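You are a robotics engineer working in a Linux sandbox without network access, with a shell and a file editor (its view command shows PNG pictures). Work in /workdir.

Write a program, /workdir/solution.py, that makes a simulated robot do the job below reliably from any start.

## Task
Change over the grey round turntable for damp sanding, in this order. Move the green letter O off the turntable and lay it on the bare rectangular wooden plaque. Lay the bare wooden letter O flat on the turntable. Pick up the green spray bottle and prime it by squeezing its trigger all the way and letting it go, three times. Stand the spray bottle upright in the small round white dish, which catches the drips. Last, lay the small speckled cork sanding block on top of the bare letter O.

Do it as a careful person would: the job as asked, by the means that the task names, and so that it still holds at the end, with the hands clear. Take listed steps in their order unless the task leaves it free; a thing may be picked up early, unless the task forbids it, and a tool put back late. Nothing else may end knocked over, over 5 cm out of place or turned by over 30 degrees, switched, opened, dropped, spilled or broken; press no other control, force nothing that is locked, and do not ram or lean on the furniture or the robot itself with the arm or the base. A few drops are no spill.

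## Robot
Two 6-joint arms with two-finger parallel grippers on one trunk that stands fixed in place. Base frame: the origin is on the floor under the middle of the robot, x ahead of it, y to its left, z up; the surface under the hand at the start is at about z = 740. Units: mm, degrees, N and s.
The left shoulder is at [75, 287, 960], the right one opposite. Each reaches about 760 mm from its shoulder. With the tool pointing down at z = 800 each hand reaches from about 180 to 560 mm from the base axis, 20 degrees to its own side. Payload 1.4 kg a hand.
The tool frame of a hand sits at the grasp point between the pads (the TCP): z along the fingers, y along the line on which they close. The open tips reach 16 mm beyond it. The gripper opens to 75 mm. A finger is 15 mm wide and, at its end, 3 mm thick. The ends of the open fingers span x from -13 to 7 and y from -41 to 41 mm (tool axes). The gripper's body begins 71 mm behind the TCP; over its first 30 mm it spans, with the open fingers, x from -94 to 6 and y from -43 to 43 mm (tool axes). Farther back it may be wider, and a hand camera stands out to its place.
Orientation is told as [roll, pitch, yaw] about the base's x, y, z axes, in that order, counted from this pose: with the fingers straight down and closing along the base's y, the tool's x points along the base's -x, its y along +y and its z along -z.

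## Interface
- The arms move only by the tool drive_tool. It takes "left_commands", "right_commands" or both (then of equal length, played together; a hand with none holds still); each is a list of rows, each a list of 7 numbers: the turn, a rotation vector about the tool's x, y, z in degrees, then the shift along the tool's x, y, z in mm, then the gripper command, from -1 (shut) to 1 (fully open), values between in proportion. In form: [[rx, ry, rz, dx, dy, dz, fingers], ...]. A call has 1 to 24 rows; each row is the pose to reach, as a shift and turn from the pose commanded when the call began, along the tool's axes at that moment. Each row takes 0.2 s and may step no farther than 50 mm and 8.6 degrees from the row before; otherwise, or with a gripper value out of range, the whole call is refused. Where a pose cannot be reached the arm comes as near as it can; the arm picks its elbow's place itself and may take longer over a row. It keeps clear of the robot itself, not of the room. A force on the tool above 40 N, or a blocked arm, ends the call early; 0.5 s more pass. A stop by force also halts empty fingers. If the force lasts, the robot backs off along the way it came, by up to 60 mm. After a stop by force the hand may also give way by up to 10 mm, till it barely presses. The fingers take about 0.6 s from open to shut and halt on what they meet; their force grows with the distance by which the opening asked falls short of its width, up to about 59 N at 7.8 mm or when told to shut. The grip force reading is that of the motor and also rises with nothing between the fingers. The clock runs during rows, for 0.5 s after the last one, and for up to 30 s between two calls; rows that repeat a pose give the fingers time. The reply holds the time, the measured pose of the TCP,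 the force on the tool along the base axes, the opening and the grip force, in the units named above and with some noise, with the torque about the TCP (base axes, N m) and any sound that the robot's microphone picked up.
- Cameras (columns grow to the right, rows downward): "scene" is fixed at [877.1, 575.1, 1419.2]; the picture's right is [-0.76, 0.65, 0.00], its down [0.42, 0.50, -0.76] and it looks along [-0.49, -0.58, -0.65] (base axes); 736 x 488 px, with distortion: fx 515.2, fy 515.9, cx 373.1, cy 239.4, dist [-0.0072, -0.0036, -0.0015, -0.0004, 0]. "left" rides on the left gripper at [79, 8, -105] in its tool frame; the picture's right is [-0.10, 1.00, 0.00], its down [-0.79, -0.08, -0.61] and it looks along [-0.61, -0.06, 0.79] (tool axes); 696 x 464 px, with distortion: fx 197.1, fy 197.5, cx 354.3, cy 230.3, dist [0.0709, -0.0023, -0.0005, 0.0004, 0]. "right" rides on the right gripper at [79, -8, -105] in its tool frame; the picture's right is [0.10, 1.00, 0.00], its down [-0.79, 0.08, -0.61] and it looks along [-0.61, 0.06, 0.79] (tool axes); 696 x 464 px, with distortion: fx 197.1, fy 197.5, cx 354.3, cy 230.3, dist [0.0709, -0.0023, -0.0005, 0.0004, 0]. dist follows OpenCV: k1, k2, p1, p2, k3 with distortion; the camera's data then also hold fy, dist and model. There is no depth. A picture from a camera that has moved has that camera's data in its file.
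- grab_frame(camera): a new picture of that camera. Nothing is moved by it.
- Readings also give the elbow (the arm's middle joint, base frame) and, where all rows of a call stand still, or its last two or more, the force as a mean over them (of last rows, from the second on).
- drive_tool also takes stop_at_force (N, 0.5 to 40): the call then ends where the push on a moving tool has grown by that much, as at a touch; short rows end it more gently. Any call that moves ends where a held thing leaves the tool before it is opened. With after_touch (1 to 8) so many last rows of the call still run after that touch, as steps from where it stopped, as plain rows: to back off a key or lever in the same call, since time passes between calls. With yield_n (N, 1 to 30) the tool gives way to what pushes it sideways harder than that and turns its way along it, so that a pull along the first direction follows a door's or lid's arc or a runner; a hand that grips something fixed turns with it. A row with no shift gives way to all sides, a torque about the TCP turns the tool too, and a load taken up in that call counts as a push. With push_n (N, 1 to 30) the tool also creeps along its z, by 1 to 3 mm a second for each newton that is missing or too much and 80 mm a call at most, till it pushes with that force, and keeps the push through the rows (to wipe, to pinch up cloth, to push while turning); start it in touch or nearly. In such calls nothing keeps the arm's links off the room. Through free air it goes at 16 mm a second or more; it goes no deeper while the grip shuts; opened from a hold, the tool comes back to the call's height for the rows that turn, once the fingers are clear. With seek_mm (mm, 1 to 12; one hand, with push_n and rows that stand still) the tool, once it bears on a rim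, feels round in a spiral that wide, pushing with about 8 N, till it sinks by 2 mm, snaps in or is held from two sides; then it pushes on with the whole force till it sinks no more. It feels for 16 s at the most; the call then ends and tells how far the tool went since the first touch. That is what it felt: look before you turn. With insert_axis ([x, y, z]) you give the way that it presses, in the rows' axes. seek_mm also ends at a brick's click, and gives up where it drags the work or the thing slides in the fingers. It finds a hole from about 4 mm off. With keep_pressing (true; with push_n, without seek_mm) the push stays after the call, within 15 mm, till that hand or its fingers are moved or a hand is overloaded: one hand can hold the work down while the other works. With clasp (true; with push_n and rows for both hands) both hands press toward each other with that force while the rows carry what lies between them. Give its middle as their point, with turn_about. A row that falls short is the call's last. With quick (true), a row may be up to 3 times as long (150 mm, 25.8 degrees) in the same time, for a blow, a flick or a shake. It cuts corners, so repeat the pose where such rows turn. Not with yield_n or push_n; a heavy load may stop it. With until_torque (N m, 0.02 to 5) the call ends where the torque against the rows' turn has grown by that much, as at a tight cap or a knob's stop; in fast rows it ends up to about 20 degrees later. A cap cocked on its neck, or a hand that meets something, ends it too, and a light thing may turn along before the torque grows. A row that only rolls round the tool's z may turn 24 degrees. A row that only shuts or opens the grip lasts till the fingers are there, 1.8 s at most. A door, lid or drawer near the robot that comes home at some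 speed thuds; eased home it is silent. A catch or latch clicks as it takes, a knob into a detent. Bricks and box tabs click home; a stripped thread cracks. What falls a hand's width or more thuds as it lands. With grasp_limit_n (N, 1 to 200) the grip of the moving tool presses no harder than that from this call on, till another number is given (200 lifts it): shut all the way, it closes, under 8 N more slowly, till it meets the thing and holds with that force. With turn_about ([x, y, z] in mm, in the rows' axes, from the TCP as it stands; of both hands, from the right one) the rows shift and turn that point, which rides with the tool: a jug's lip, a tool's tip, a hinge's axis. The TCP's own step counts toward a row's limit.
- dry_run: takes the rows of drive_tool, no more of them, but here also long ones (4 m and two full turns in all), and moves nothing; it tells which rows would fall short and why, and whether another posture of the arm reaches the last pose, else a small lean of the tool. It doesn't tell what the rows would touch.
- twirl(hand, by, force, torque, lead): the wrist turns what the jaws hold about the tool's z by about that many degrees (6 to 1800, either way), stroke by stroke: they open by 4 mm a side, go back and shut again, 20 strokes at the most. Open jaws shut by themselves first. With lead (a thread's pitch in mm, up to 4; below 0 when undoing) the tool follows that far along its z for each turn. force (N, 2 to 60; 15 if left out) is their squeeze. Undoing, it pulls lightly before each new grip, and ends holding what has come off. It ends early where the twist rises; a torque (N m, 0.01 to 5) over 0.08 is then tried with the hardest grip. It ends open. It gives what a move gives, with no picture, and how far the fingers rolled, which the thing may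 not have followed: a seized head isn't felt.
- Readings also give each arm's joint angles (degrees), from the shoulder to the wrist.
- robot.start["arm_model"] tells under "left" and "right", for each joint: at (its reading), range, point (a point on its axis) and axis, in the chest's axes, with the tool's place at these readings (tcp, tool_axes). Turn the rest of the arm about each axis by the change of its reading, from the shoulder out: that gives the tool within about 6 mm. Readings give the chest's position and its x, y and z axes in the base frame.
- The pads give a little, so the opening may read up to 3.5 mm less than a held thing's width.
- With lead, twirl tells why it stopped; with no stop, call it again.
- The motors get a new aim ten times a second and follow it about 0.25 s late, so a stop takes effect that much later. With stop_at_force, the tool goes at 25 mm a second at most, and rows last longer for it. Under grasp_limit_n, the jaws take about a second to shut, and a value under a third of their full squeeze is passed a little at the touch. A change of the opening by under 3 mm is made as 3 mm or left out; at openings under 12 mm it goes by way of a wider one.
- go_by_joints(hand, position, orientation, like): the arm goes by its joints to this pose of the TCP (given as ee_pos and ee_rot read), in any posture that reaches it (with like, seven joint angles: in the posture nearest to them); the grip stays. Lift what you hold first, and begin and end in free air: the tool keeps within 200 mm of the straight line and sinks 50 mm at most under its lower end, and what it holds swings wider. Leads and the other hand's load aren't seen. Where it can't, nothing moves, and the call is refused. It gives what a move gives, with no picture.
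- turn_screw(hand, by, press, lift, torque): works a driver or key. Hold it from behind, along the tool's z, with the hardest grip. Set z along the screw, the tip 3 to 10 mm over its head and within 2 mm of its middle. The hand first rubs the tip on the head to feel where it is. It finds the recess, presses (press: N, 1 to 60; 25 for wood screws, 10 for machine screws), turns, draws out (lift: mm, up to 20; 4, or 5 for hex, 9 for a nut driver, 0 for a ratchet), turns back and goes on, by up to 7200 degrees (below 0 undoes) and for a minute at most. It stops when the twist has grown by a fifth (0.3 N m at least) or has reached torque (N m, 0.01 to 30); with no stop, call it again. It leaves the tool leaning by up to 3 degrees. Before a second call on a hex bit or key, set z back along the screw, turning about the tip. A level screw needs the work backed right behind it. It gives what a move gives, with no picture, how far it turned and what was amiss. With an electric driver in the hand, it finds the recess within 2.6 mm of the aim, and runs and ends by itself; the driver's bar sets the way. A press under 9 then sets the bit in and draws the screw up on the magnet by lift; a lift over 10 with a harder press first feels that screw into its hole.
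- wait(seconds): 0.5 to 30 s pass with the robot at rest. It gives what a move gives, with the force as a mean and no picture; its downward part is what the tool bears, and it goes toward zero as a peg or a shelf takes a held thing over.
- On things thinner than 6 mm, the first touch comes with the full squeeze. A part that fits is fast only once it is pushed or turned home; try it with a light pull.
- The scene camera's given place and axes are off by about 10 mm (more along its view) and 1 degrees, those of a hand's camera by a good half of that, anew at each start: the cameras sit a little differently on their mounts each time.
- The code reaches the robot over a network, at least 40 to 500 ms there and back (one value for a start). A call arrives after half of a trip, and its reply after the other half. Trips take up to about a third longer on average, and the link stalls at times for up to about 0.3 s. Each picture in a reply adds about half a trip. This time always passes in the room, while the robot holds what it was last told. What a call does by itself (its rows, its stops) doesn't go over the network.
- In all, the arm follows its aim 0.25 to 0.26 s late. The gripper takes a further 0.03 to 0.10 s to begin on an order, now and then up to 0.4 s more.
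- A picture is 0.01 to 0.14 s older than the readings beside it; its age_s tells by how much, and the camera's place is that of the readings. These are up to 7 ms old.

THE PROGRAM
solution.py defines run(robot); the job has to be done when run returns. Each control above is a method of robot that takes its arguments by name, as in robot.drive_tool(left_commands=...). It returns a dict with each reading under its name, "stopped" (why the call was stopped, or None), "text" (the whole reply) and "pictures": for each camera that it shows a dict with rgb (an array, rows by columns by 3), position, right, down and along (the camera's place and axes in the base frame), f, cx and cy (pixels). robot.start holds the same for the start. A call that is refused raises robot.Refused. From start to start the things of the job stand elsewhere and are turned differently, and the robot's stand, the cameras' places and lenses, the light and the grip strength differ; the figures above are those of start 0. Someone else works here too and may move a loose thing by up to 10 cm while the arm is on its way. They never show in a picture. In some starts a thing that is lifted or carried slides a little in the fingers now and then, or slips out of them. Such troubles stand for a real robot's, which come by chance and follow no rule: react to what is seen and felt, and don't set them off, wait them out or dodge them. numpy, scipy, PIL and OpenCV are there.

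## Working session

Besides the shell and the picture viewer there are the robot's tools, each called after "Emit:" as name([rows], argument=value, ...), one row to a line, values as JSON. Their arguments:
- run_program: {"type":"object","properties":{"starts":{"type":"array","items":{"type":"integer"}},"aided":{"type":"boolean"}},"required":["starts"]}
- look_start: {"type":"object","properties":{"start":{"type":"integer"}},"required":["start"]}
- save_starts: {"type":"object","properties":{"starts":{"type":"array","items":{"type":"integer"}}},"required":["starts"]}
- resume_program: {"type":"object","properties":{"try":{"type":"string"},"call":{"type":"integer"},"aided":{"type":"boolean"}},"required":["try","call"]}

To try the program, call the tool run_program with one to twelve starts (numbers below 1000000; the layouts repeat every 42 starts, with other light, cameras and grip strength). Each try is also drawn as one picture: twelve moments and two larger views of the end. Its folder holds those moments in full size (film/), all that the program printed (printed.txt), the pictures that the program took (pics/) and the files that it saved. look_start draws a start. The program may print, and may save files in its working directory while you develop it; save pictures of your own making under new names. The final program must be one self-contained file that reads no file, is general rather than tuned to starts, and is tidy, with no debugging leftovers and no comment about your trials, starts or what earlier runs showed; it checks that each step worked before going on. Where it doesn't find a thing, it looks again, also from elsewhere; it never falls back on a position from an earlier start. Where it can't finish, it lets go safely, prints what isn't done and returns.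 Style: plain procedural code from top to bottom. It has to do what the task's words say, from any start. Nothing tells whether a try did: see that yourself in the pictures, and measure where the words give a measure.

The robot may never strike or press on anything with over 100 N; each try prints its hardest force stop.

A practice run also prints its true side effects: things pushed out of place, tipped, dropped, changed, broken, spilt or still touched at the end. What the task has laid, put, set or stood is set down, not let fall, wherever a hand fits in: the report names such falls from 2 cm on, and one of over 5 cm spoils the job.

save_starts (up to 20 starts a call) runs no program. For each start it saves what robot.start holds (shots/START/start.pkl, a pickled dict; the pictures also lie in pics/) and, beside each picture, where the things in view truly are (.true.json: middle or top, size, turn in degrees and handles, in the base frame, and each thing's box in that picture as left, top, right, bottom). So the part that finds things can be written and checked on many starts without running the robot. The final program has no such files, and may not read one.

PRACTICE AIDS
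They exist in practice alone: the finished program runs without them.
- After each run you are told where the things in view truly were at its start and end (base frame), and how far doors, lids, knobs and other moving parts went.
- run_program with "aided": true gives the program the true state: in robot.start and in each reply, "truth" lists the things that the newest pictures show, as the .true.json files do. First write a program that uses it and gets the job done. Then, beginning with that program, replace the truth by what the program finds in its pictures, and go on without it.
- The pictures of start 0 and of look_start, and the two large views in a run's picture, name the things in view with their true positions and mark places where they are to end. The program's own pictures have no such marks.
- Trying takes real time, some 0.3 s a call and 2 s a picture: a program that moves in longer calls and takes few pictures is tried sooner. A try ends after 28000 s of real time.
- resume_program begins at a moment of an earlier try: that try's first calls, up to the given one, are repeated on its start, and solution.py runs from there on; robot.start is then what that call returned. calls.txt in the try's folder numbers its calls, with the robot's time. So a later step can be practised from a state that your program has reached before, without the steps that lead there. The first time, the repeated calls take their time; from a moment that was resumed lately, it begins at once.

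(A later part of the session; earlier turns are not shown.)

```bash
cd /workdir; cat src/d_plan.py
```

```text
# ---------------------------------------------------------------- clearance
# For planning, a hand is a set of balls in its tool frame: x, y, z, radius and the gap it likes.

HAND_BALLS = ([(88, y, -126, 14, 25) for y in (-7, 7)] + [(55, 0, -127, 10, 25), (20, 0, -127, 12, 25)]
              + [(-44, 0, z, 32, 30) for z in (-125, -160, -195)]
              + [(x, y, -82, 24, 25) for x in (-12, -45, -78) for y in (-27, 27)])
FINGER_BALLS = [(-8, 12, -50, 15, 15), (-40, 12, -52, 15, 15), (-70, 12, -58, 15, 15), (-3, 6, -25, 9, 10),
                (-28, 6, -26, 9, 10), (1, 3, -6, 5, 7), (-15, 3, -4, 5, 7), (2, 2, 11, 4, 6), (-5, 2, 7, 4, 6)]
ARM_BALLS = [(0.6, 40), (1, 48), (1.25, 42), (1.5, 40), (1.75, 40), (2, 42), (2.5, 42), (3, 42)]
HOVER = 60
REGRASP = 6
BEND = 12
LOADS = {name: cloud(name, 22) for name in THINGS}


def balls(belief, hand, angles, opening):
    """The middles, radii and wanted gaps of the balls that stand for a hand and its arm."""
    T, joints = true_arm(belief, hand, angles)
    own = np.array(HAND_BALLS + [(x, side * (y + opening / 2), *rest) for x, y, *rest in FINGER_BALLS for side in (-1, 1)])
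    along, radii = np.array(ARM_BALLS).T
    shares = np.maximum(0, 1 - np.abs(along[:, None] - np.arange(4)))
    return (np.concatenate([apply(T, own[:, :3]), shares @ joints], -2),
            np.r_[own[:, 3], radii], np.r_[own[:, 4], np.full(len(radii), 35)])


def obstacles(world, *ignored):
    belief = world["belief"]
    return [("stand", np.eye(4))] + [(name, T) for name, T in belief["place"].items()
                                     if name not in ignored and not belief["holder"][name]]


def other_arm(world, hand):
    other = OTHER[hand]
    load = [(name, thing_pose(world, name)) for name in THINGS if name == held(world, other)]
    return arm_solids(world["belief"], other, world["angles"][other], world["width"][other]) + load


def charted(chart, points):
    cell = np.clip(np.rint((points[..., :2] - FIELD[0, 0, :2]) / CELL), 0, np.array(chart.shape) - 1).astype(int)
    return chart[cell[..., 0], cell[..., 1]]


def clutter_gap(world, points):
    top = TABLE + 36 + 190 * ramp(charted(world["outside"], points), 240, 560)
    return corner_distance(charted(world["clutter gap"], points), points[..., 2] - top)


def arm_gaps(world, hand, angles, opening, solids):
    """For each ball its gap to known things, table and own arm, its gap to other things, and the gap it likes."""
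    points, radii, wanted = balls(world["belief"], hand, angles, opening)
    known = np.minimum(distance(solids, points, 85), points[..., 2] - TABLE)
    count = len(HAND_BALLS)
    shoulder = np.array([60, 300 * SIDE[hand], 900])
    for own in (shoulder, shoulder + 60 * UP, (shoulder + 2 * points[..., -8:-7, :]) / 3, points[..., -8:-7, :]):
        known[..., :count] = np.minimum(known[..., :count], norm(points[..., :count, :] - own, axis=-1) - 45)
    return known - radii, clutter_gap(world, points) - radii, wanted


def posture_cost(world, hand, poses, opening, solids, way=HOVER * UP):
    """What it costs in reach and clearance to bring a tool to each pose from a way off; inf if it can't."""
    flat = poses.reshape(-1, 4, 4)
    way = np.broadcast_to(way, poses.shape[:-2] + (3,)).reshape(-1, 3)
    cost = np.zeros(len(flat))
    for share in (0, 1):
        live = np.flatnonzero(np.isfinite(cost))
        angles, margin = readings_for(world["belief"], hand, pose(share * way[live]) @ flat[live])
        cost[live] = np.maximum(cost[live], np.where(margin > 2, 6 * ramp(margin, 22, 2) ** 2, np.inf))
        live, angles = live[margin > 2], angles[margin > 2]
        for part_of in np.array_split(np.arange(len(live)), 1 + len(live) // 20000):
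            known, other, wanted = arm_gaps(world, hand, angles[part_of], opening, solids)
            tight = np.where(known > 1.5, 10 * ramp(known, wanted, 2) ** 2, np.inf).max(-1, initial=0)
            tight += 12 * (ramp(other, 0.6 * wanted, -6) ** 2).max(-1, initial=0)
            cost[live[part_of]] += tight * (1 - 0.6 * share)
    return cost.reshape(poses.shape[:-2])


def resting_cost(world, name, poses, solids, wanted):
    """What it costs in clearance to lower a thing to each pose."""
    points = apply(poses, LOADS[name])
    known = np.min([distance(solids, points + height * UP, wanted).min(-1) for height in (2, 25, 50)], 0)
    other = clutter_gap(world, points).min(-1)
    return np.where(known > 2, 12 * ramp(known, wanted, 0) ** 2, np.inf) + 14 * ramp(other, 0.6 * wanted, -8) ** 2


# ---------------------------------------------------------------- grasps and goals

def pinch(point, heading, tilt, depth):
    """The tool pose that sinks the pads to a depth round a point of a top face, and their length there."""
    T = pointing([0, 0, 0], heading, tilt)
    pad = apply(T, PAD)
    sunk = pad[:, 2] < pad[:, 2].min() + depth
    forwards = np.array([np.cos(np.radians(heading)), np.sin(np.radians(heading)), 0])
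    span = pad[sunk] @ forwards
    return pose(point - forwards * (span.min() + span.max()) / 2 - (pad[:, 2].min() + depth) * UP) @ T, np.ptp(span)


PAD = np.array([(x, 0, z + 1) for z in np.arange(-45, 14.5) for x in (6, np.interp(z, *np.array(FINGER).T[:2]))])
TILTS = (-15, 0, 15, 27, 36, 42, 47, 52, 56, 60, 64)


def letter_grasps():
    """Across the wall of an O, with one finger in its hole. In a bend of the wall the O is apt to twist."""
    places = [((37, y), 90, 58 - 2 * abs(y), 0) for y in (-11, 0, 11)]
    places += [((37.5 * np.cos(np.radians(a)), 21 + 37 * np.sin(np.radians(a))), 90 + a, 26, BEND) for a in range(18, 180, 18)]
    for (x, y), heading, room, cost in places:
        for side in (1, -1):
            for back in (0, 180):
                for tilt in TILTS:
                    for depth, shallow in ((21, 0), (15, 1.5)):
                        T, length = pinch([side * x, side * y, 31], heading + back, tilt, depth)
                        if length < room:
                            yield T, cost + shallow + 1.5 * ramp(abs(tilt - 20), 20, 45)


def block_grasps():
    for x in (-25, -12, 0, 12, 25):
        for heading in (0, 180):
            for tilt in TILTS:
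                for depth, shallow in ((20, 0), (14, 1.5)):
                    yield pinch([x, 0, 30], heading, tilt, depth)[0], (x / 18) ** 2 + shallow + ramp(abs(tilt - 20), 20, 45)


def bottle_grasps():
    """Across the head, which leaves the trigger and the collar free for the other hand."""
    for x in (-14, -2, 10):
        for heading in (0, 180):
            for tilt in range(-10, 76, 5):
                yield pinch([x, 0, 223], heading, tilt, 25)[0], ((x + 2) / 10) ** 2 + 2 * ramp(abs(tilt - 30), 15, 45)


def neck_grasps():
    """For a bottle that lies on its side."""
    for T in LYING:
        for heading in (90, -90):
            for tilt in (-30, -15, 0, 15):
                yield inv(T) @ pinch(apply(T, np.array([[0, 0, 158]]))[0] + 13 * UP, heading, tilt, 27)[0], 0


def gather(grasps):
    return tuple(np.array(column) for column in zip(*grasps))


GRASPS = {"green O": gather(letter_grasps()), "bare O": gather(letter_grasps()), "block": gather(block_grasps()),
          "bottle": gather(bottle_grasps()), "fallen bottle": gather(neck_grasps())}
WIDTHS = {"green O": 36, "bare O": 36, "block": 62, "bottle": 26}
OPENINGS = {"green O": 64, "bare O": 64, "block": 75, "bottle": 70}


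def upright(T):
    return T[2, 2] > np.cos(np.radians(20))


def goals(world, name, target, step):
    """The poses in which a thing may end on its target, with what each costs."""
    base = world["belief"]["place"][target]
    if target == "plaque":
        along, across = np.arange(-36, 37, 12 * step / 10), np.arange(-39, 40, 3)
    else:
        along = across = {"turntable": [-30, -15, 0, 15, 30], "bare O": [-10, 0, 10], "dish": [0]}[target]
    x, y, heading = np.meshgrid(along, across, np.arange(0, 360, step), indexing="ij")
    poses = base @ pose(np.stack([x, y, 0 * x + TOPS[target]], -1), turn("z", heading.ravel()).reshape(x.shape + (3, 3)))
    crooked = {"plaque": 7 * ramp(np.abs(heading % 180 - 90), 0, 45), "bare O": ramp(np.abs(heading % 180 - 90), 0, 45)}
    cost = (x ** 2 + y ** 2) / {"plaque": 100, "turntable": 200}.get(target, 40) + crooked.get(target, 0)
    cost = cost + resting_cost(world, name, poses, obstacles(world, name, target, *CARRIERS.get(target, ())), 10)
    keep = np.isfinite(cost) & (np.argsort(np.argsort(cost, 1), 1) < 3) & (cost < cost.min() + 25)
    return poses[keep], cost[keep] - cost.min()


def free_spots(world, name):
    """Poses among the job's things at which a thing can be put down for a while, with their costs."""
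    places = FIELD[::7, ::7][world["outside"][::7, ::7] < 20] + TABLE * UP
    here = thing_pose(world, name)[None, :3, 3] * [1, 1, 0]
    places = np.vstack([places, here + ground(world["belief"], name, here) * UP])
    poses = pose(places[:, None], turn("z", np.arange(0, 360 if name == "bottle" else 180, 22.5)))
    cost = resting_cost(world, name, poses, obstacles(world, name), 30)
    if name == "green O" and places[-1, 2] > TABLE + 40:
        cost[-1] = 0
    return poses[cost < 6], cost[cost < 6]


def laying_cost(world, hand, name, grasps, ends, ignored=()):
    """What it costs to lay a thing down in each of some poses, for each grasp."""
    solids = obstacles(world, name, *ignored)
    return posture_cost(world, hand, ends[0] @ grasps[:, None], OPENINGS[name] - 10, solids) + ends[1]


def plan(world, name, onward_cost, ignored=()):
    """The cheapest way to take a thing for its next use, at once or by way of a free spot.

    onward_cost(hand, grasps) tells what that use costs. Returns the whole cost, the hand, its grasp
    and the spot to go to first, if any.
    """
    now, solids, opening = world["belief"]["place"][name], obstacles(world, name, *ignored), OPENINGS[name]
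    grasps, grasp_cost = GRASPS[name]
    first, first_cost = GRASPS[name if upright(now) or name != "bottle" else "fallen bottle"]
    for failed in world["failed grasps"][name]:
        first_cost = first_cost + 8 * ramp(np.max(apart(first, failed), 0), 25, 0)
    taking = {hand: first_cost + posture_cost(world, hand, now @ first, opening, solids) for hand in SIDE}
    options = [(np.inf, None, None, None)]
    for hand in SIDE:
        able = np.flatnonzero(taking[hand] < taking[hand].min() + 25)
        if len(able) and first is grasps:
            total = taking[hand][able] + onward_cost(hand, grasps[able])
            options.append((total.min(), hand, grasps[able[total.argmin()]], None))
    spots, spot_cost = free_spots(world, name)
    if min(option[0] for option in options) > REGRASP + 4 and len(spots):
        onwards = np.full(len(spots), np.inf)
        for hand in SIDE:
            rest = grasp_cost + onward_cost(hand, grasps)
            able = np.argsort(rest)[:60]
            total = posture_cost(world, hand, spots[:, None] @ grasps[able], opening, solids) + rest[able]
            onwards = np.minimum(onwards, total.min(1))
        useful = np.argsort(onwards + spot_cost)[:150]
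        for hand in SIDE:
            able = np.argsort(taking[hand])[:200]
            total = posture_cost(world, hand, spots[useful, None] @ first[able], opening, solids) + taking[hand][able]
            total += (onwards + spot_cost)[useful, None] + REGRASP
            spot, grasp = np.unravel_index(total.argmin(), total.shape)
            options.append((total.min(), hand, first[able[grasp]], spots[useful[spot]]))
    return min(options, key=lambda option: option[0])


# The squeezing hand comes from the side, with one finger before the trigger and one behind the collar.
SQUEEZES = np.array([pointing([-15.5, 0, height], heading, tilt, roll) for heading in (90, -90)
                     for height, roll, tilts in ((147, 0, (90, 96, 102)), (163, 180, (60, 70, 80, 90))) for tilt in tilts])
OPEN_HAND = np.concatenate([apply(T, cloud(shape, 8)) for shape, T in
                            finger_solids(np.eye(4), 75) + finger_solids(np.eye(4), 48) + [("palm", np.eye(4))]])
RUN_IN = 70


def priming_options(world, holder, grasps):
    """For each grasp of the bottle: the least cost of priming, the bottle's pose and the other hand's squeeze."""
    solids = obstacles(world, "bottle")
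    places = FIELD[::12, ::12][world["outside"][::12, ::12] < 300]
    places = places[(np.abs(places[:, 0] - 420) < 200) & (np.abs(places[:, 1]) < 330)]
    places = (places[:, None] + np.outer(TABLE + np.array([55, 95, 135]), UP)).reshape(-1, 3)
    poses = pose(places[:, None], turn("z", np.arange(0, 360, 15))).reshape(-1, 4, 4)
    load, middle = apply(poses, LOADS["bottle"]), poses[:, :3, 3]
    below = middle * [1, 1, 0] + (TABLE + 10) * UP
    cost = (12 * ramp(np.minimum(distance(solids, load), clutter_gap(world, load)).min(1), 40, 10) ** 2
            + 3 * ramp(np.minimum(distance(solids, below, 100), clutter_gap(world, below)), 100, 0)
            + (middle[:, 2] - TABLE) / 25 + np.maximum(charted(world["outside"], middle), 0) / 40 + poses[:, 0, 0] - 1)
    poses, cost = poses[cost < 14], cost[cost < 14]
    tools = poses[:, None] @ SQUEEZES
    cost = cost[:, None] + posture_cost(world, OTHER[holder], tools, 75, solids, -RUN_IN * tools[..., :3, 2])
    keep = np.argsort(cost.min(1))[:500]
    poses, cost = poses[keep], cost[keep]
    holding = posture_cost(world, holder, poses @ grasps[:, None], WIDTHS["bottle"], solids, 10 * UP)
    gaps = np.array([distance(finger_solids(grasp, WIDTHS["bottle"]) + [("palm", grasp), ("camera", grasp)],
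                              apply(SQUEEZES, OPEN_HAND), 30).min(1) for grasp in grasps])
    total = cost + holding[..., None] + np.where(gaps > 4, 12 * ramp(gaps, 25, 0) ** 2, np.inf)[:, None]
    place, squeeze = np.unravel_index(total.reshape(len(grasps), -1).argmin(1), cost.shape)
    return total.min((1, 2)), poses[place], SQUEEZES[squeeze]
```

```bash
cd /workdir; cat src/e_motion.py
```

```text
# ---------------------------------------------------------------- moving

HIGH = TABLE + 275  # above every thing of the job
FRICTION = np.array([0.15, 0.55, 0.55, 0.4, 0.2, 0.25])  # degrees by which each joint at least trails its command
SOFTNESS = np.array([0.8, 0.8, 0.8, 5.6, 5.6, 5.6])  # degrees for each N m
WEIGHTS = {"green O": (2, 15), "bare O": (2, 15), "bottle": (6.3, 70), "block": (0.5, 15)}  # N, and the middle's height


def read_pose(reply, hand):
    return pose(reply[hand + "_ee_pos"], turn("xyz", reply[hand + "_ee_rot"]) @ DOWN)


def note(world, reply):
    for hand in SIDE:
        world["angles"][hand] = backward(hand, read_pose(reply, hand))[0]
        world["width"][hand] = reply[hand + "_width"]


def check_hold(world):
    """Raises if a thing has left the hand that held it."""
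    for hand in SIDE:
        name = held(world, hand)
        if name and world["width"][hand] < WIDTHS[name] - 8:
            count_as_put_down(world, name)
            raise RuntimeError(f"the {name} slipped out of the {hand} hand")


def count_as_put_down(world, name, T=None):
    if T is None:
        T = thing_pose(world, name)
        T = level(T, ground(world["belief"], name, T[None, :3, 3])[0])
    world["belief"] = with_thing(world["belief"], name, T, RESTING)
    world["credit"][name] = 0


def drive(world, hand, corners, **options):
    """Commands a hand along straight lines through some poses. Tells whether a touch ended the move."""
    aims = [world["aim"][hand]]
    for corner in corners:
        step = untwist(inv(aims[-1]) @ corner)
        count = 1 + int(max(norm(step[:3]) / 35, norm(step[3:]) / 6))
        aims += list(aims[-1] @ twist(np.outer(np.arange(1, count + 1) / count, step)))
    world["parked"].discard(hand)
    for first in range(1, len(aims), 24):
        batch = np.array(aims[first:first + 24])
        rows = [[*step[3:], *step[:3], world["opening"][hand] / 37.5 - 1]
                for step in untwist(inv(aims[first - 1]) @ batch).tolist()]
        reply = world["robot"].drive_tool(**{hand + "_commands": rows}, **options)
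        note(world, reply)
        row = re.search(r"row (\d+)", reply["stopped"] or "")
        world["aim"][hand] = aims[first + int(row[1]) - 2] if row else batch[-1]
        check_hold(world)
        if reply["stopped"] and "stop_at_force" not in options:
            raise RuntimeError(f"the {hand} arm stopped: {reply['stopped']}")
        if reply["stopped"]:
            return True
    return False


def set_fingers(world, hand, opening):
    if opening != world["opening"][hand]:
        world["opening"][hand] = opening
        drive(world, hand, [world["aim"][hand]] * 2)


def sag(world, hand, angles):
    """By how much the joints' commands have to lead to bear what the hand holds."""
    name = held(world, hand)
    if not name:
        return 0 * angles
    weight, height = WEIGHTS[name]
    tools = forward(hand, angles[..., None, :] + np.vstack([np.zeros(6), np.degrees(0.001) * np.eye(6)]))[0]
    heights = apply(tools @ world["belief"]["place"][name], height * UP[None])[..., 0, 2]
    return weight * SOFTNESS * (heights[..., 1:] - heights[..., :1])


def commands(world, hand, path, bearing=1):
    """The poses to command so that the soft joints follow a path of readings against load and friction.

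    A joint that goes on the way it came keeps the lead that it has now, so that new tries close in.
    """
    now = world["angles"][hand]
    lead = backward(hand, world["aim"][hand])[0] - now - sag(world, hand, now)
    least, most = np.clip(lead, -FRICTION - 1, -FRICTION), np.clip(lead, FRICTION, FRICTION + 1)
    aims = path + bearing * sag(world, hand, path)
    for k, step in enumerate(np.diff([now, *path], axis=0)):
        lead = np.clip(lead + 10 * step, least, most)
        aims[k] += lead
    return forward(hand, np.clip(aims, JOINT_LOW + 0.5, JOINT_HIGH - 0.5))[0]


def glide(world, hand, T, stride=8, bearing=1, **options):
    """Takes a tool straight to a true pose near by. Tells whether a touch ended the move."""
    now = tool_pose(world, hand)
    step = untwist(inv(now) @ T)
    count = 1 + int(max(norm(step[:3]), 3 * norm(step[3:])) / stride)
    path = readings_for(world["belief"], hand, now @ twist(np.outer(np.arange(1, count + 1) / count, step)))[0]
    return drive(world, hand, commands(world, hand, path, bearing), **options)


def feel(world, hand, T, bearing=1):
    """The same, slowly and ready to stop. Returns how far short of the pose the tool stays."""
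    way = unit(T[:3, 3] - tool_pose(world, hand)[:3, 3] + 1e-6)
    short = np.inf
    for _ in range(4):
        glide(world, hand, T, 4, bearing, stop_at_force=14)
        short, before = (T[:3, 3] - tool_pose(world, hand)[:3, 3]) @ way, short
        if short < 3 or short > before - 2:
            break
    return short


def path_cost(world, hand, poses):
    """For paths of read poses, what each pose costs in reach and clearance, and its smallest gap."""
    belief, name = world["belief"], held(world, hand)
    angles, stretch = backward(hand, poses)
    margin = np.minimum(stretch, np.minimum(angles - JOINT_LOW, JOINT_HIGH - angles).min(-1))
    solids = obstacles(world) + other_arm(world, hand)
    known, other, wanted = arm_gaps(world, hand, angles, world["width"][hand], solids)
    gaps, wanted = np.minimum(known, other), np.minimum(wanted + 22, 45)
    if name:
        load = apply(true_arm(belief, hand, angles)[0] @ belief["place"][name], LOADS[name])
        gap = np.minimum(np.minimum(distance(solids, load, 40), load[..., 2] - TABLE), clutter_gap(world, load))
        gaps, wanted = np.concatenate([gaps, gap.min(-1, keepdims=True)], -1), np.r_[wanted, 35]
    cost = (4 * np.maximum(0, 1 - gaps / wanted) ** 2 + np.maximum(0, -gaps)).max(-1) + 2 * np.maximum(0, 1 - margin)
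    cost[..., 1:] += np.maximum(0, np.abs(np.diff(angles, axis=-2)).max(-1) - 15)
    return cost, np.minimum(gaps.min(-1), margin + 5)


def route(world, hand, goal):
    """A path of readings up to a goal: the joints' own way, bent round whatever is in it."""
    start = world["angles"][hand]
    ends = forward(hand, np.array([start, goal]))[0]
    shares = np.linspace(0, 1, int(np.clip(max(np.abs(goal - start).max() / 3.5, apart(*ends)[0] / 16), 9, 48)))
    direct = forward(hand, start + np.outer(shares, goal - start))[0]
    if held(world, hand):
        upward = unit(ends[0, 2, :3] + np.outer(shares, ends[1, 2, :3] - ends[0, 2, :3]))
        leaning = np.einsum("nij,nj->ni", direct[:, :3, :3], upward)
        righting = np.cross(leaning, UP) / np.sinc(np.arccos(np.clip(leaning[:, 2:], -0.99, 1)) / np.pi)
        direct[:, :3, :3] = Rotation.from_rotvec(righting).as_matrix() @ direct[:, :3, :3]
    knots = [0, 0.14, 0.38, 0.62, 0.86, 1]
    hats = np.array([np.interp(shares, knots, np.eye(6)[k]) for k in range(1, 5)]).T
    arches = np.array([0.6, 1, 1, 0.6])[:, None] * (np.outer([0, 30, 60, 110, 170, 240], UP)[:, None])
    bends, spread = arches, np.full((4, 3), 20 + 0.1 * apart(*ends)[0])
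    for _ in range(12):
        paths = pose(hats @ bends) @ direct
        cost, gaps = path_cost(world, hand, paths)
        length = norm(np.diff(paths[..., :3, 3], axis=1), axis=-1).sum(1)
        dip = np.maximum(0, ends[:, 2, 3].min() - 10 - paths[..., 2, 3]).sum(1)
        order = np.argsort(cost.sum(1) + length / 100 + dip / 20)
        best, gap = paths[order[0]], gaps[order[0]]
        if cost[order[0]].max() < 0.3 + cost[order[0], [0, -1]].max() and cost[order[0]].mean() < 0.3:
            break
        elite = bends[order[:8]]
        spread = 0.6 * spread + 0.4 * elite.std(0) if len(bends) > 8 else spread
        noise = world["dice"].standard_normal((2, 100, 4, 3))
        bends = np.concatenate([elite, elite[0] + 0.7 * spread * (noise[0] + noise[1, :, :1])])
    if gap.min() < min(2, gap[0] - 3, gap[-1] - 3):
        raise RuntimeError(f"no clear path for the {hand} arm")
    return backward(hand, best[1:])[0]


def renew_aim(world, hand):
    """Commands the pose that a hand has: rows count from the last command, which a stop leaves in doubt."""
    angles = world["angles"][hand]
    aim = forward(hand, np.clip(angles + sag(world, hand, angles), JOINT_LOW + 0.5, JOINT_HIGH - 0.5))[0]
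    try:
        note(world, world["robot"].go_by_joints(
            hand=hand, position=aim[:3, 3].tolist(), like=np.insert(angles, 2, 0).tolist(),
            orientation=Rotation.from_matrix(aim[:3, :3] @ DOWN).as_euler("xyz", degrees=True).tolist()))
        world["aim"][hand] = aim
    except world["robot"].Refused as refusal:
        print("Going on from the last command:", refusal)


def travel(world, hand, T):
    """Takes a tool through free air to a true pose."""
    for _ in range(3):
        renew_aim(world, hand)
        drive(world, hand, commands(world, hand, route(world, hand, readings_for(world["belief"], hand, T)[0])))
        if apart(tool_pose(world, hand), T)[0] < 20:
            return
    raise RuntimeError(f"the {hand} hand did not arrive")


def lift(world, hand, height):
    """Raises a hand, first sideways if something is in the way above it or its load."""
    asides = np.array([np.zeros(3)] + [far * turn("z", heading)[:, 0] for far in (12, 25, 45) for heading in range(0, 360, 30)])
    rises = np.r_[8, 12, 14, 16, np.linspace(20, max(height, 20), 5)]
    shifts = asides[:, None] * np.clip((np.arange(9) - 1) / 2, 0, 1)[:, None] + np.outer(rises, UP)
    paths = pose(shifts) @ forward(hand, world["angles"][hand])[0]
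    best = paths[(path_cost(world, hand, paths)[0].sum(1) + norm(asides, axis=1) / 4).argmin()]
    drive(world, hand, commands(world, hand, backward(hand, best)[0]))


def park(world, hand):
    """Folds an idle arm up at its own side, where it hides least from the scene camera."""
    if hand in world["parked"] or held(world, hand):
        return
    belief = world["belief"]
    swings = np.arange(-20, 121, 10)
    headings = SIDE[hand] * swings
    poses = pointing([60, 300 * SIDE[hand], HIGH + 35] + 270 * turn("z", headings)[..., 0], headings, 20)
    cost = posture_cost(world, hand, poses, 75, obstacles(world), 0 * UP) + np.abs(swings - 50) / 30
    eye = camera_pose(world["views"][0], belief)[:3, 3]
    points = np.concatenate([apply(T, LOADS[name][::6]) for name, T in obstacles(world)[1:]])
    for k, angles in enumerate(readings_for(belief, hand, poses)[0]):
        cost[k] += 30 * hidden(arm_solids(belief, hand, angles, 75), points, eye).mean()
    travel(world, hand, poses[cost.argmin()])
    world["parked"].add(hand)


# ---------------------------------------------------------------- looking

SPOTS = FIELD[::10, ::10].reshape(-1, 3) + (TABLE + 20) * UP


def take_picture(world, camera):
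    return prepare(world, camera, world["robot"].grab_frame(camera=camera)["pictures"][camera])


def look(world, camera, wanted=(), anywhere=False):
    return study(world, take_picture(world, camera), wanted, anywhere)


def nearness(places, radius):
    """For each spot of the table, how near it is to one of some poses, from 0 to 1."""
    return np.max([np.exp(-0.5 * (norm(SPOTS[:, :2] - T[:2, 3], axis=1) / radius) ** 2) for T in places], 0)


def best_view(world, hand, interest):
    """The high pose from which a hand's camera sees most of interest: its worth, and how well it sees each spot."""
    bearing, far, height, askew, tilt = world["dice"].uniform([-120, 200, 0, -50, 0], [120, 640, 50, 50, 55], (1500, 5)).T
    places = [60, 300 * SIDE[hand], HIGH] + far[:, None] * turn("z", bearing)[..., 0] + np.outer(height, UP)
    poses = pointing(places, bearing + askew, tilt)
    poses = poses[posture_cost(world, hand, poses, 75, obstacles(world) + other_arm(world, hand), -15 * UP) < 0.5]
    cameras = poses @ world["mount"][hand]
    local = apply(inv(cameras), SPOTS)
    away = norm(local, axis=-1)
    across, down = (local[..., k] / np.maximum(local[..., 2], 1) for k in (0, 1))
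    shown = (ramp(np.abs(across), 1.4, 1) * ramp(down, -1.05, -0.85) * ramp(away, 700, 300)
             * ramp(down - 0.5 * ramp(np.abs(across), 0.4, 1.1), 0, -0.2))
    solids = obstacles(world, *(name for name in THINGS if name != "bottle")) + other_arm(world, hand)
    options = [(0, hand, None, None)]
    for k in np.argsort(-shown @ interest)[:25]:
        clear = shown[k] * ~hidden(solids, SPOTS, cameras[k, :3, 3])
        options.append((clear @ interest + 1e-6, hand, poses[k], clear))
    return max(options, key=lambda option: option[0])


def go_and_see(world, hands, interest):
    """Brings a free hand to the best view. Returns its picture and how well that shows each spot."""
    _, hand, T, shown = max((best_view(world, hand, interest) for hand in hands), key=lambda option: option[0])
    if T is None:
        raise RuntimeError("no place to look from")
    travel(world, hand, T)
    set_fingers(world, hand, 75)
    return take_picture(world, hand), shown


def calibrate(world, hand):
    """Finds how a hand's camera sits, from a picture of the fingers against the room. Returns that view."""
    if tool_pose(world, hand)[2, 3] < HIGH - 45:
        set_fingers(world, hand, 20)
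    lift(world, hand, HIGH - tool_pose(world, hand)[2, 3])
    for heading in SIDE[hand] * np.array([5, 30, -15]):
        travel(world, hand, pointing([60, 300 * SIDE[hand], HIGH + 130] + 450 * turn("z", heading)[:, 0], heading, 72))
        set_fingers(world, hand, 75)
        view = take_picture(world, hand)
        belief, marks = fit(world["belief"], view, FINGERS)
        if min(marks.get(name, (0, 0))[0] for name in FINGERS) > 0.25:
            world["belief"] = belief
            return view
    raise RuntimeError(f"the {hand} camera does not show the fingers")


def survey(world):
    """Finds every thing with two cameras, and charts what else stands on the table."""
    views, unseen = world["views"], np.ones(len(SPOTS))

    def doubtful():
        return [name for name in THINGS if len(world["witnesses"][name]) < 2]

    def examine(view):
        views.append(view)
        study(world, view, doubtful(), True)

    study(world, views[0], doubtful(), True)
    finger_views = [calibrate(world, hand) for hand in SIDE]
    for view in views[1:3]:
        study(world, view, doubtful(), True)
    for count in range(10):
        if count >= 3 and not doubtful():
            break
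        places = world["belief"]["place"]
        sure = [T for name, T in places.items() if name not in doubtful()] or [pose([450, 0, TABLE])]
        interest = nearness([*places.values(), *sure], 90)
        if count and doubtful():
            interest = 0.4 * nearness(sure, 300) + 4 * nearness([places.get(name, sure[0]) for name in doubtful()], 50)
        view, shown = go_and_see(world, [list(SIDE)[count]] if count < 2 else SIDE, interest * unseen)
        unseen *= 1 - 0.85 * shown
        examine(view)
        if count >= 2:
            park(world, OTHER[view["camera"]])
            examine(take_picture(world, "scene"))
    places, world["belief"] = world["belief"]["place"], first_belief()
    for view in finger_views:
        study(world, view)
    for name, T in places.items():
        world["belief"] = with_thing(world["belief"], name, T, RESTING)
    for view in views:
        study(world, view)
    missing = [name for name in THINGS if name not in places]
    if missing:
        raise RuntimeError("did not find the " + " nor the ".join(missing))
    chart_clutter(world)


def locate(world, *names):
    """Makes sure of where things are: by the scene camera, else from ever new places."""
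    def lost():
        return [name for name in names if world["credit"][name] < 0.8 * SURE[name]]

    look(world, "scene", names)
    hands = [hand for hand in SIDE if not held(world, hand)]
    unseen = np.ones(len(SPOTS))
    for count in range(6):
        if not lost():
            return
        interest = nearness([thing_pose(world, name) for name in lost()], 70 + 50 * count)
        view, shown = go_and_see(world, hands, interest * unseen)
        unseen *= 1 - 0.7 * shown
        study(world, view, lost(), count > 1)
        if lost() and count % 2:
            for hand in hands:
                park(world, hand)
            look(world, "scene", lost(), count > 1)
    if lost():
        raise RuntimeError("lost sight of the " + " and the ".join(lost()))
```

```bash
cd /workdir; cat src/f_job.py; cat dev/wrap.py
```

```text
# ---------------------------------------------------------------- taking and laying

STROKES = 3
PULLED = 43, 54  # the opening across the collar and a trigger that is pulled all the way


def home_in(world, hand, target, way, tolerance, names):
    """Brings a tool in line with target(), which each picture makes surer, and a short way before it."""
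    for count in range(6):
        glide(world, hand, pose(way) @ target())
        if count % 2 == 0:
            look(world, hand, names)
        T, now = target(), tool_pose(world, hand)
        miss = norm(np.cross(T[:3, 3] - now[:3, 3], unit(way)))
        if miss < tolerance * (1 + 0.2 * count) and apart(T, now)[1] < 2 + 0.4 * count:
            return
        if miss > 35:
            break
    raise RuntimeError(f"the {hand} hand did not come in line with the {names[-1]}")


def pick(world, hand, name, grasp):
    park(world, OTHER[hand])
    planned = thing_pose(world, name)
    travel(world, hand, raised(planned @ grasp, HOVER))
    set_fingers(world, hand, OPENINGS[name])
    if name not in look(world, hand, [name]) and name not in look(world, "scene", [name]):
        raise RuntimeError(f"the {name} is not where it was")
    if np.max(apart(planned, thing_pose(world, name))) > 16:
        raise RuntimeError(f"the {name} has moved")
    world["failed grasps"][name].append(grasp)
    home_in(world, hand, lambda: thing_pose(world, name) @ grasp, 35 * UP, 3, [name])
    world["touched"].add(name)
    if feel(world, hand, thing_pose(world, name) @ grasp) > 6:
        raise RuntimeError(f"the fingers did not get down round the {name}")
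    set_fingers(world, hand, 0)
    if not -7 < world["width"][hand] - WIDTHS[name] < 12:
        set_fingers(world, hand, OPENINGS[name])
        raise RuntimeError(f"the fingers missed the {name}")
    hold = inv(tool_pose(world, hand)) @ thing_pose(world, name)
    world["belief"] = with_thing(world["belief"], name, hold, GRIPPED, hand)
    lift(world, hand, HOVER - 10)
    world["failed grasps"][name].pop()
    look(world, hand, [name])


def best_end(world, hand, name, ends, inertia):
    """Of some poses for a held thing, the one that suits the way it is held, or None."""
    grasp = inv(world["belief"]["place"][name])
    now = thing_pose(world, name)
    change = norm(ends[0][:, :2, 3] - now[:2, 3], axis=1) + 2 * apart(ends[0], now)[1]
    cost = laying_cost(world, hand, name, grasp[None], ends)[0] + inertia * change
    return ends[0][cost.argmin()] if np.isfinite(cost.min(initial=np.inf)) else None


def set_down(world, hand, name, ends, target=None):
    """Lays a held thing in one of the poses that ends() gives. Returns False if none is in reach."""
    park(world, OTHER[hand])
    names = [name, target] if target else [name]

    def base():
        return thing_pose(world, target) if target else np.eye(4)

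    for count in range(4):
        end = best_end(world, hand, name, ends(), 0.03 if count else 0.002)
        if end is None:
            return False
        if count and np.max(apart(raised(end, HOVER), thing_pose(world, name))) < 22:
            break
        travel(world, hand, raised(end, HOVER) @ inv(world["belief"]["place"][name]))
        look(world, hand, names)
        locate(world, *names[1:])
    end = inv(base()) @ end

    def tool_goal():
        return base() @ end @ inv(world["belief"]["place"][name])

    home_in(world, hand, tool_goal, {"plaque": 45}.get(target, 33) * UP, {"dish": 2, "plaque": 2.5}.get(target, 4), names)
    T = tool_goal()
    if feel(world, hand, raised(T, 3)) > 8:
        raise RuntimeError(f"the {name} met something before it was down")
    for depth in (10, 20):
        glide(world, hand, raised(T, -depth), 3, 0, stop_at_force=14)
        if tool_pose(world, hand)[2, 3] > T[2, 3] - depth + 6:
            break
    else:
        raise RuntimeError(f"the {name} found no rest")
    let_go(world, hand, level(thing_pose(world, name), (base() @ end)[2, 3]))
    return True


def let_go(world, hand, T=None):
    name = held(world, hand)
    count_as_put_down(world, name, T)
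    set_fingers(world, hand, min(75, world["width"][hand] + (34 if name == "bottle" else 20)))
    glide(world, hand, raised(tool_pose(world, hand), HOVER))
    look(world, hand, [name])


def put_aside(world, hand, name, spot=None):
    """Sets a held thing on a free spot: the one given, else the nearest."""
    def ends():
        poses, cost = free_spots(world, name)
        return poses, cost + np.max(apart(poses, thing_pose(world, name) if spot is None else spot), 0) / 10

    if not set_down(world, hand, name, ends):
        raise RuntimeError(f"no free spot for the {name}")


def take(world, name, onward_cost):
    """Picks a thing up in a way that suits its next use, after shifting it if need be. Returns the hand."""
    for _ in range(3):
        _, hand, grasp, spot = plan(world, name, onward_cost)
        if hand is None:
            break
        pick(world, hand, name, grasp)
        if spot is None:
            return hand
        put_aside(world, hand, name, spot)
        locate(world, name)
    raise RuntimeError(f"no grasp of the {name} will do")


def rests_on(world, name, target):
    if world["belief"]["holder"][name]:
        return False
    T = inv(thing_pose(world, target)) @ thing_pose(world, name)
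    room = {"plaque": (55, 44), "turntable": (55, 55), "dish": (12, 12), "bare O": (28, 35)}[target]
    return T[2, 2] > 0.985 and abs(T[2, 3] - TOPS[target]) < 7 and (np.abs(T[:2, 3]) < room).all()


def bring(world, name, target):
    hand = world["belief"]["holder"][name]
    if not hand:
        locate(world, target, name)
        if rests_on(world, name, target):
            return
        ends = goals(world, name, target, 10)
        hand = take(world, name, lambda arm, grasps: laying_cost(world, arm, name, grasps, ends).min(1, initial=np.inf))
    if not set_down(world, hand, name, lambda: goals(world, name, target, 5), target):
        put_aside(world, hand, name)
        raise RuntimeError(f"the {name} has to be held in another way")
    locate(world, target, name)
    if not rests_on(world, name, target):
        raise RuntimeError(f"the {name} did not stay on the {target}")


# ---------------------------------------------------------------- priming

def squeeze_trigger(world, hand):
    """Pulls the trigger and lets it go. The hand follows the trigger, so that the collar stays put."""
    start = world["aim"][hand]
    back = thing_pose(world, "bottle")[:3, 0]
    world["opening"][hand] = 64
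    drive(world, hand, [start] * 2)
    for opening, shift in ((57, 5), (0, 9)):
        world["opening"][hand] = opening
        drive(world, hand, [pose(shift * back) @ start] * (2 if opening else 5))
    width = world["width"][hand]
    world["opening"][hand] = 75
    drive(world, hand, [start] * 5)
    return PULLED[0] < width < PULLED[1] and world["width"][hand] > 70


def prime(world):
    holder = world["belief"]["holder"]["bottle"]
    if not holder:
        locate(world, "dish", "bottle")
        ends = goals(world, "bottle", "dish", 10)
        holder = take(world, "bottle", lambda arm, grasps: priming_options(world, arm, grasps)[0] + np.minimum(
            laying_cost(world, arm, "bottle", grasps, ends).min(1, initial=np.inf), REGRASP + 2))
    hand, grasp = OTHER[holder], inv(world["belief"]["place"]["bottle"])
    cost, place, squeeze = (column[0] for column in priming_options(world, holder, grasp[None]))
    if not np.isfinite(cost):
        put_aside(world, holder, "bottle")
        raise RuntimeError("the bottle has to be held in another way")
    park(world, hand)
    travel(world, holder, place @ grasp)
    look(world, "scene", ["bottle"])

    def tool_goal():
        return thing_pose(world, "bottle") @ squeeze

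    set_fingers(world, hand, 75)
    travel(world, hand, tool_goal() @ pose([0, 0, -RUN_IN]))
    look(world, hand, ["bottle"])
    try:
        home_in(world, hand, tool_goal, -38 * tool_goal()[:3, 2], 2.5, ["bottle"])
        if feel(world, hand, tool_goal()) > 8:
            raise RuntimeError("the fingers did not get round the trigger")
        while world["strokes"] < STROKES:
            if not squeeze_trigger(world, hand):
                raise RuntimeError("the trigger was not pulled all the way")
            world["strokes"] += 1
    finally:
        set_fingers(world, hand, 75)
        glide(world, hand, tool_pose(world, hand) @ pose([0, 0, -RUN_IN]))
    look(world, hand, ["bottle"])


# ---------------------------------------------------------------- the job

def get_clear(world):
    """After trouble: fingers let go of what they grip by mistake, and a hand that is low among the things comes up."""
    for hand in SIDE:
        name = held(world, hand)
        points = apply(thing_pose(world, name), LOADS[name]) if name else apply(tool_pose(world, hand), OPEN_HAND)
        if not name and world["width"][hand] > world["opening"][hand] + 5:
            set_fingers(world, hand, min(75, world["width"][hand] + 24))
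        if min(distance(obstacles(world), points).min(), points[:, 2].min() - TABLE) < 20:
            lift(world, hand, 45)


def persist(world, tries, step, *arguments):
    """Tries a step until it works, and tells whether it did."""
    for count in range(tries):
        try:
            if count:
                get_clear(world)
            step(world, *arguments)
            return True
        except (RuntimeError, world["robot"].Refused) as trouble:
            print("Trouble:", trouble)
    return False


def rest(world):
    """Sets down whatever is held and takes both hands clear."""
    for hand in SIDE:
        name = held(world, hand)
        if name and not persist(world, 2, put_aside, hand, name) and held(world, hand):
            feel(world, hand, raised(tool_pose(world, hand), TABLE - 15 - thing_pose(world, name)[2, 3]), 0)
            let_go(world, hand)
        park(world, hand)


def check_all(world):
    """With the hands out of the way, sees that everything is still in its place, and puts it back if not."""
    rest(world)
    for name, target in PLACES.items():
        bring(world, name, target)


def first_world(robot):
    aims = {hand: read_pose(robot.start, hand) for hand in SIDE}
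    pictures = robot.start["pictures"]
    world = {"robot": robot, "belief": first_belief(), "angles": {}, "width": {}, "aim": aims,
             "opening": dict.fromkeys(SIDE, 75), "parked": set(), "touched": set(), "strokes": 0,
             "mount": {hand: inv(aims[hand]) @ picture_pose(pictures[hand]) for hand in SIDE},
             "credit": dict.fromkeys(THINGS, 0), "witnesses": {name: set() for name in THINGS},
             "failed grasps": {name: [] for name in THINGS}, "dice": np.random.default_rng(0),
             "clutter gap": np.zeros(FIELD.shape[:2]), "outside": np.zeros(FIELD.shape[:2])}
    note(world, robot.start)
    world["views"] = [prepare(world, camera, pictures[camera]) for camera in ("scene", *SIDE)]
    world["last angles"] = dict(world["angles"])
    return world


PLACES = {"green O": "plaque", "bare O": "turntable", "bottle": "dish", "block": "bare O"}
STEPS = [("find the things", survey),
         ("lay the green O on the plaque", bring, "green O", "plaque"),
         ("lay the bare O on the turntable", bring, "bare O", "turntable"),
         ("prime the bottle", prime),
         ("stand the bottle in the dish", bring, "bottle", "dish"),
         ("lay the block on the bare O", bring, "block", "bare O"),
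         ("check that all of it holds", check_all)]


def run(robot):
    world = first_world(robot)
    todo = list(STEPS)
    while todo and persist(world, 7, *todo[0][1:]):
        todo.pop(0)
    persist(world, 3, rest)
    print("Not done: " + "; ".join(step[0] for step in todo) if todo else "The turntable is changed over.")


# ================= development wrapper
import pickle, time, copy, traceback
_N={'green O':'ring letter','bare O':'bare oh letter','plaque':'bare plaque','block':'sanding block','dish':'mixing dish','turntable':'banding wheel top','bottle':'water mister'}
_LOG=[]; _SNAP=[]; _T={'truth':None,'time':0,'calls':0,'pic':None}
np.set_printoptions(precision=1,suppress=True,linewidth=220)
def _log(*a): _LOG.append('%3d %5.1f '%(_T['calls'],_T['time'])+' '.join(str(x) for x in a))
class _Robot:
    def __init__(s,r): s.r=r; s.start=r.start; s.Refused=r.Refused; _T['truth']=r.start.get('truth')
    def __getattr__(s,k):
        f=getattr(s.r,k)
        def g(**kw):
            _T['calls']+=1
            r=f(**kw); _T['time']=r.get('time_s',_T['time'])
            if k=='grab_frame': _T['truth']=r.get('truth'); _T['pic']=r['pictures'][kw['camera']]
            elif k!='go_by_joints':
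                h='left' if 'left_commands' in kw or kw.get('hand')=='left' else 'right'
                snd=r['text'][r['text'].find('sound'):][:80].replace('\n',' ') if 'sound' in r['text'] else ''
                _log('     ',k[:5],h[0],len(kw.get(h+'_commands',[])),np.array(r[h+'_ee_pos']),'w',r[h+'_width'],'f',r[h+'_finger_force'],np.array(r[h+'_contact_force']),(r['stopped'] or '')[:70],snd)
            return r
        return g
def _errs(world):
    if not _T['truth']: return ''
    out=''
    things=_T['truth']['things'] if isinstance(_T['truth'],dict) else _T['truth']
    d={t['name']:t for t in things}; E={}
    for k,n in _N.items():
        if n in d and k in world['belief']['place']:
            t=d[n]; c=np.array(t.get('centre',t.get('top')))
            m={'bottle':[-8.7,0,112.5],'turntable':[0,0,58],'dish':[0,0,14],'plaque':[0,0,9]}.get(k,[0,0,15.3])
            T=thing_pose(world,k); E[k]=(apply(T,np.array([m],float))[0]-c,t,T)
    if not E: return ''
    common=np.median([e[0] for e in E.values()],0); out='(%.0f,%.0f,%.0f)'%tuple(common)
    for k,(e,t,T) in E.items():
        e=e-common
        if norm(e)>3 or world['belief']['holder'][k] or t.get('tilt',0)>2: out+=' %s(%.0f,%.0f,%.0f%s)'%(k[:3],*e,' t%s/%.0f'%(t.get('tilt'),np.degrees(np.arccos(min(1,T[2,2])))) if world['belief']['holder'][k] or t.get('tilt') else '')
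    if 'small spray bottle trigger' in d and d['small spray bottle trigger']['now']>0.5: out+=' trig %s'%d['small spray bottle trigger']['now']
    if 'banding wheel head' in d and abs(d['banding wheel head']['now']-_T.get('wheel',0))>1.5: _T['wheel']=d['banding wheel head']['now']; out+=' WHEEL %s'%_T['wheel']
    return out
_prepare=prepare
def prepare(world,camera,picture):
    v=_prepare(world,camera,picture); v['raw']={**picture,'rgb':cv2.imencode('.jpg',picture['rgb'],[1,98,cv2.IMWRITE_JPEG_SAMPLING_FACTOR,cv2.IMWRITE_JPEG_SAMPLING_FACTOR_444])[1]}; v['truth']=_T['truth']; return v
_study=study
def study(world,view,wanted=(),anywhere=False):
    snap=copy.deepcopy({k:v for k,v in world.items() if k not in('robot','views','clutter gap','outside','dice')})
    snap['angles'],snap['width']=view['angles'],view['width']
    t=time.process_time(); seen=_study(world,view,wanted,anywhere)
    _SNAP.append({'world':snap,'camera':view['camera'],'wanted':list(wanted),'anywhere':anywhere,'truth':view['truth'],'pic':view['raw'],'after':world['belief'],'call':_T['calls']})
    new=[n[:3] for n in THINGS if n in snap['belief']['place'] and np.max(apart(snap['belief']['place'][n],world['belief']['place'][n])[0])>12]
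    _log('look#%d'%(len(_SNAP)-1),view['camera'],' '.join(n[:3]+('?' if n not in seen else '') for n in wanted),'|',' '.join(n[:3] for n in seen),'|','JUMP %s'%new if new else '',_errs(world),'%.1fs'%(time.process_time()-t))
    return seen
def _trace(name,show=lambda a,r:''):
    f=globals()[name]
    def g(*a,**k):
        t=time.process_time()
        try: r=f(*a,**k)
        except Exception as e: _log('!!',name,repr(e)[:150]); raise
        _log('<',name,[x for x in a[1:] if isinstance(x,str)],show(a,r),'%.1fs'%(time.process_time()-t)); return r
    globals()[name]=g
def _d(T):
    z=T[:3,2]; return '%s h%.0f t%.0f'%(T[:3,3],np.degrees(np.arctan2(z[1],z[0])),np.degrees(np.arccos(np.clip(-z[2],-1,1))))
_trace('plan',lambda a,r:'cost %.1f %s %s spot %s'%(r[0],r[1],r[2] is not None and _d(thing_pose(a[0],a[1])@r[2]),r[3] is not None and r[3][:3,3]))
_trace('home_in',lambda a,r:'miss %s %.1fdeg'%(tool_pose(a[0],a[1])[:3,3]-a[2]()[:3,3]-a[3],apart(a[2](),tool_pose(a[0],a[1]))[1]))
_trace('glide',lambda a,r:'miss %s %.1fdeg'%(tool_pose(a[0],a[1])[:3,3]-a[2][:3,3],apart(a[2],tool_pose(a[0],a[1]))[1]))
_trace('travel',lambda a,r:_d(a[2])+' miss %s'%(tool_pose(a[0],a[1])[:3,3]-a[2][:3,3]))
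_trace('route',lambda a,r:'n %d gap %.0f'%(len(r),path_cost(a[0],a[1],forward(a[1],r)[0])[1].min()))
_trace('calibrate',lambda a,r:'%s %s'%(a[0]['belief']['error'][SLOT[a[1]]][9:],np.array([q for q,_ in fit(a[0]['belief'],r,FINGERS,False)[1].values()])*10))
for _n in ('pick','set_down','lift','locate','squeeze_trigger','get_clear'): _trace(_n,lambda a,r:r if r is not None else '')
_first_world=first_world
def first_world(robot):
    _T['world']=_first_world(robot); return _T['world']
_run=run
def run(robot):
    try: _run(_Robot(robot))
    except Exception: print(traceback.format_exc()[-1500:])
    open('log.txt','w').write('\n'.join(_LOG)+'\n')
    w=_T['world']; pickle.dump({'snaps':_SNAP,'maps':{k:w[k] for k in('clutter gap','outside')}},open('snaps.pkl','wb'))
```

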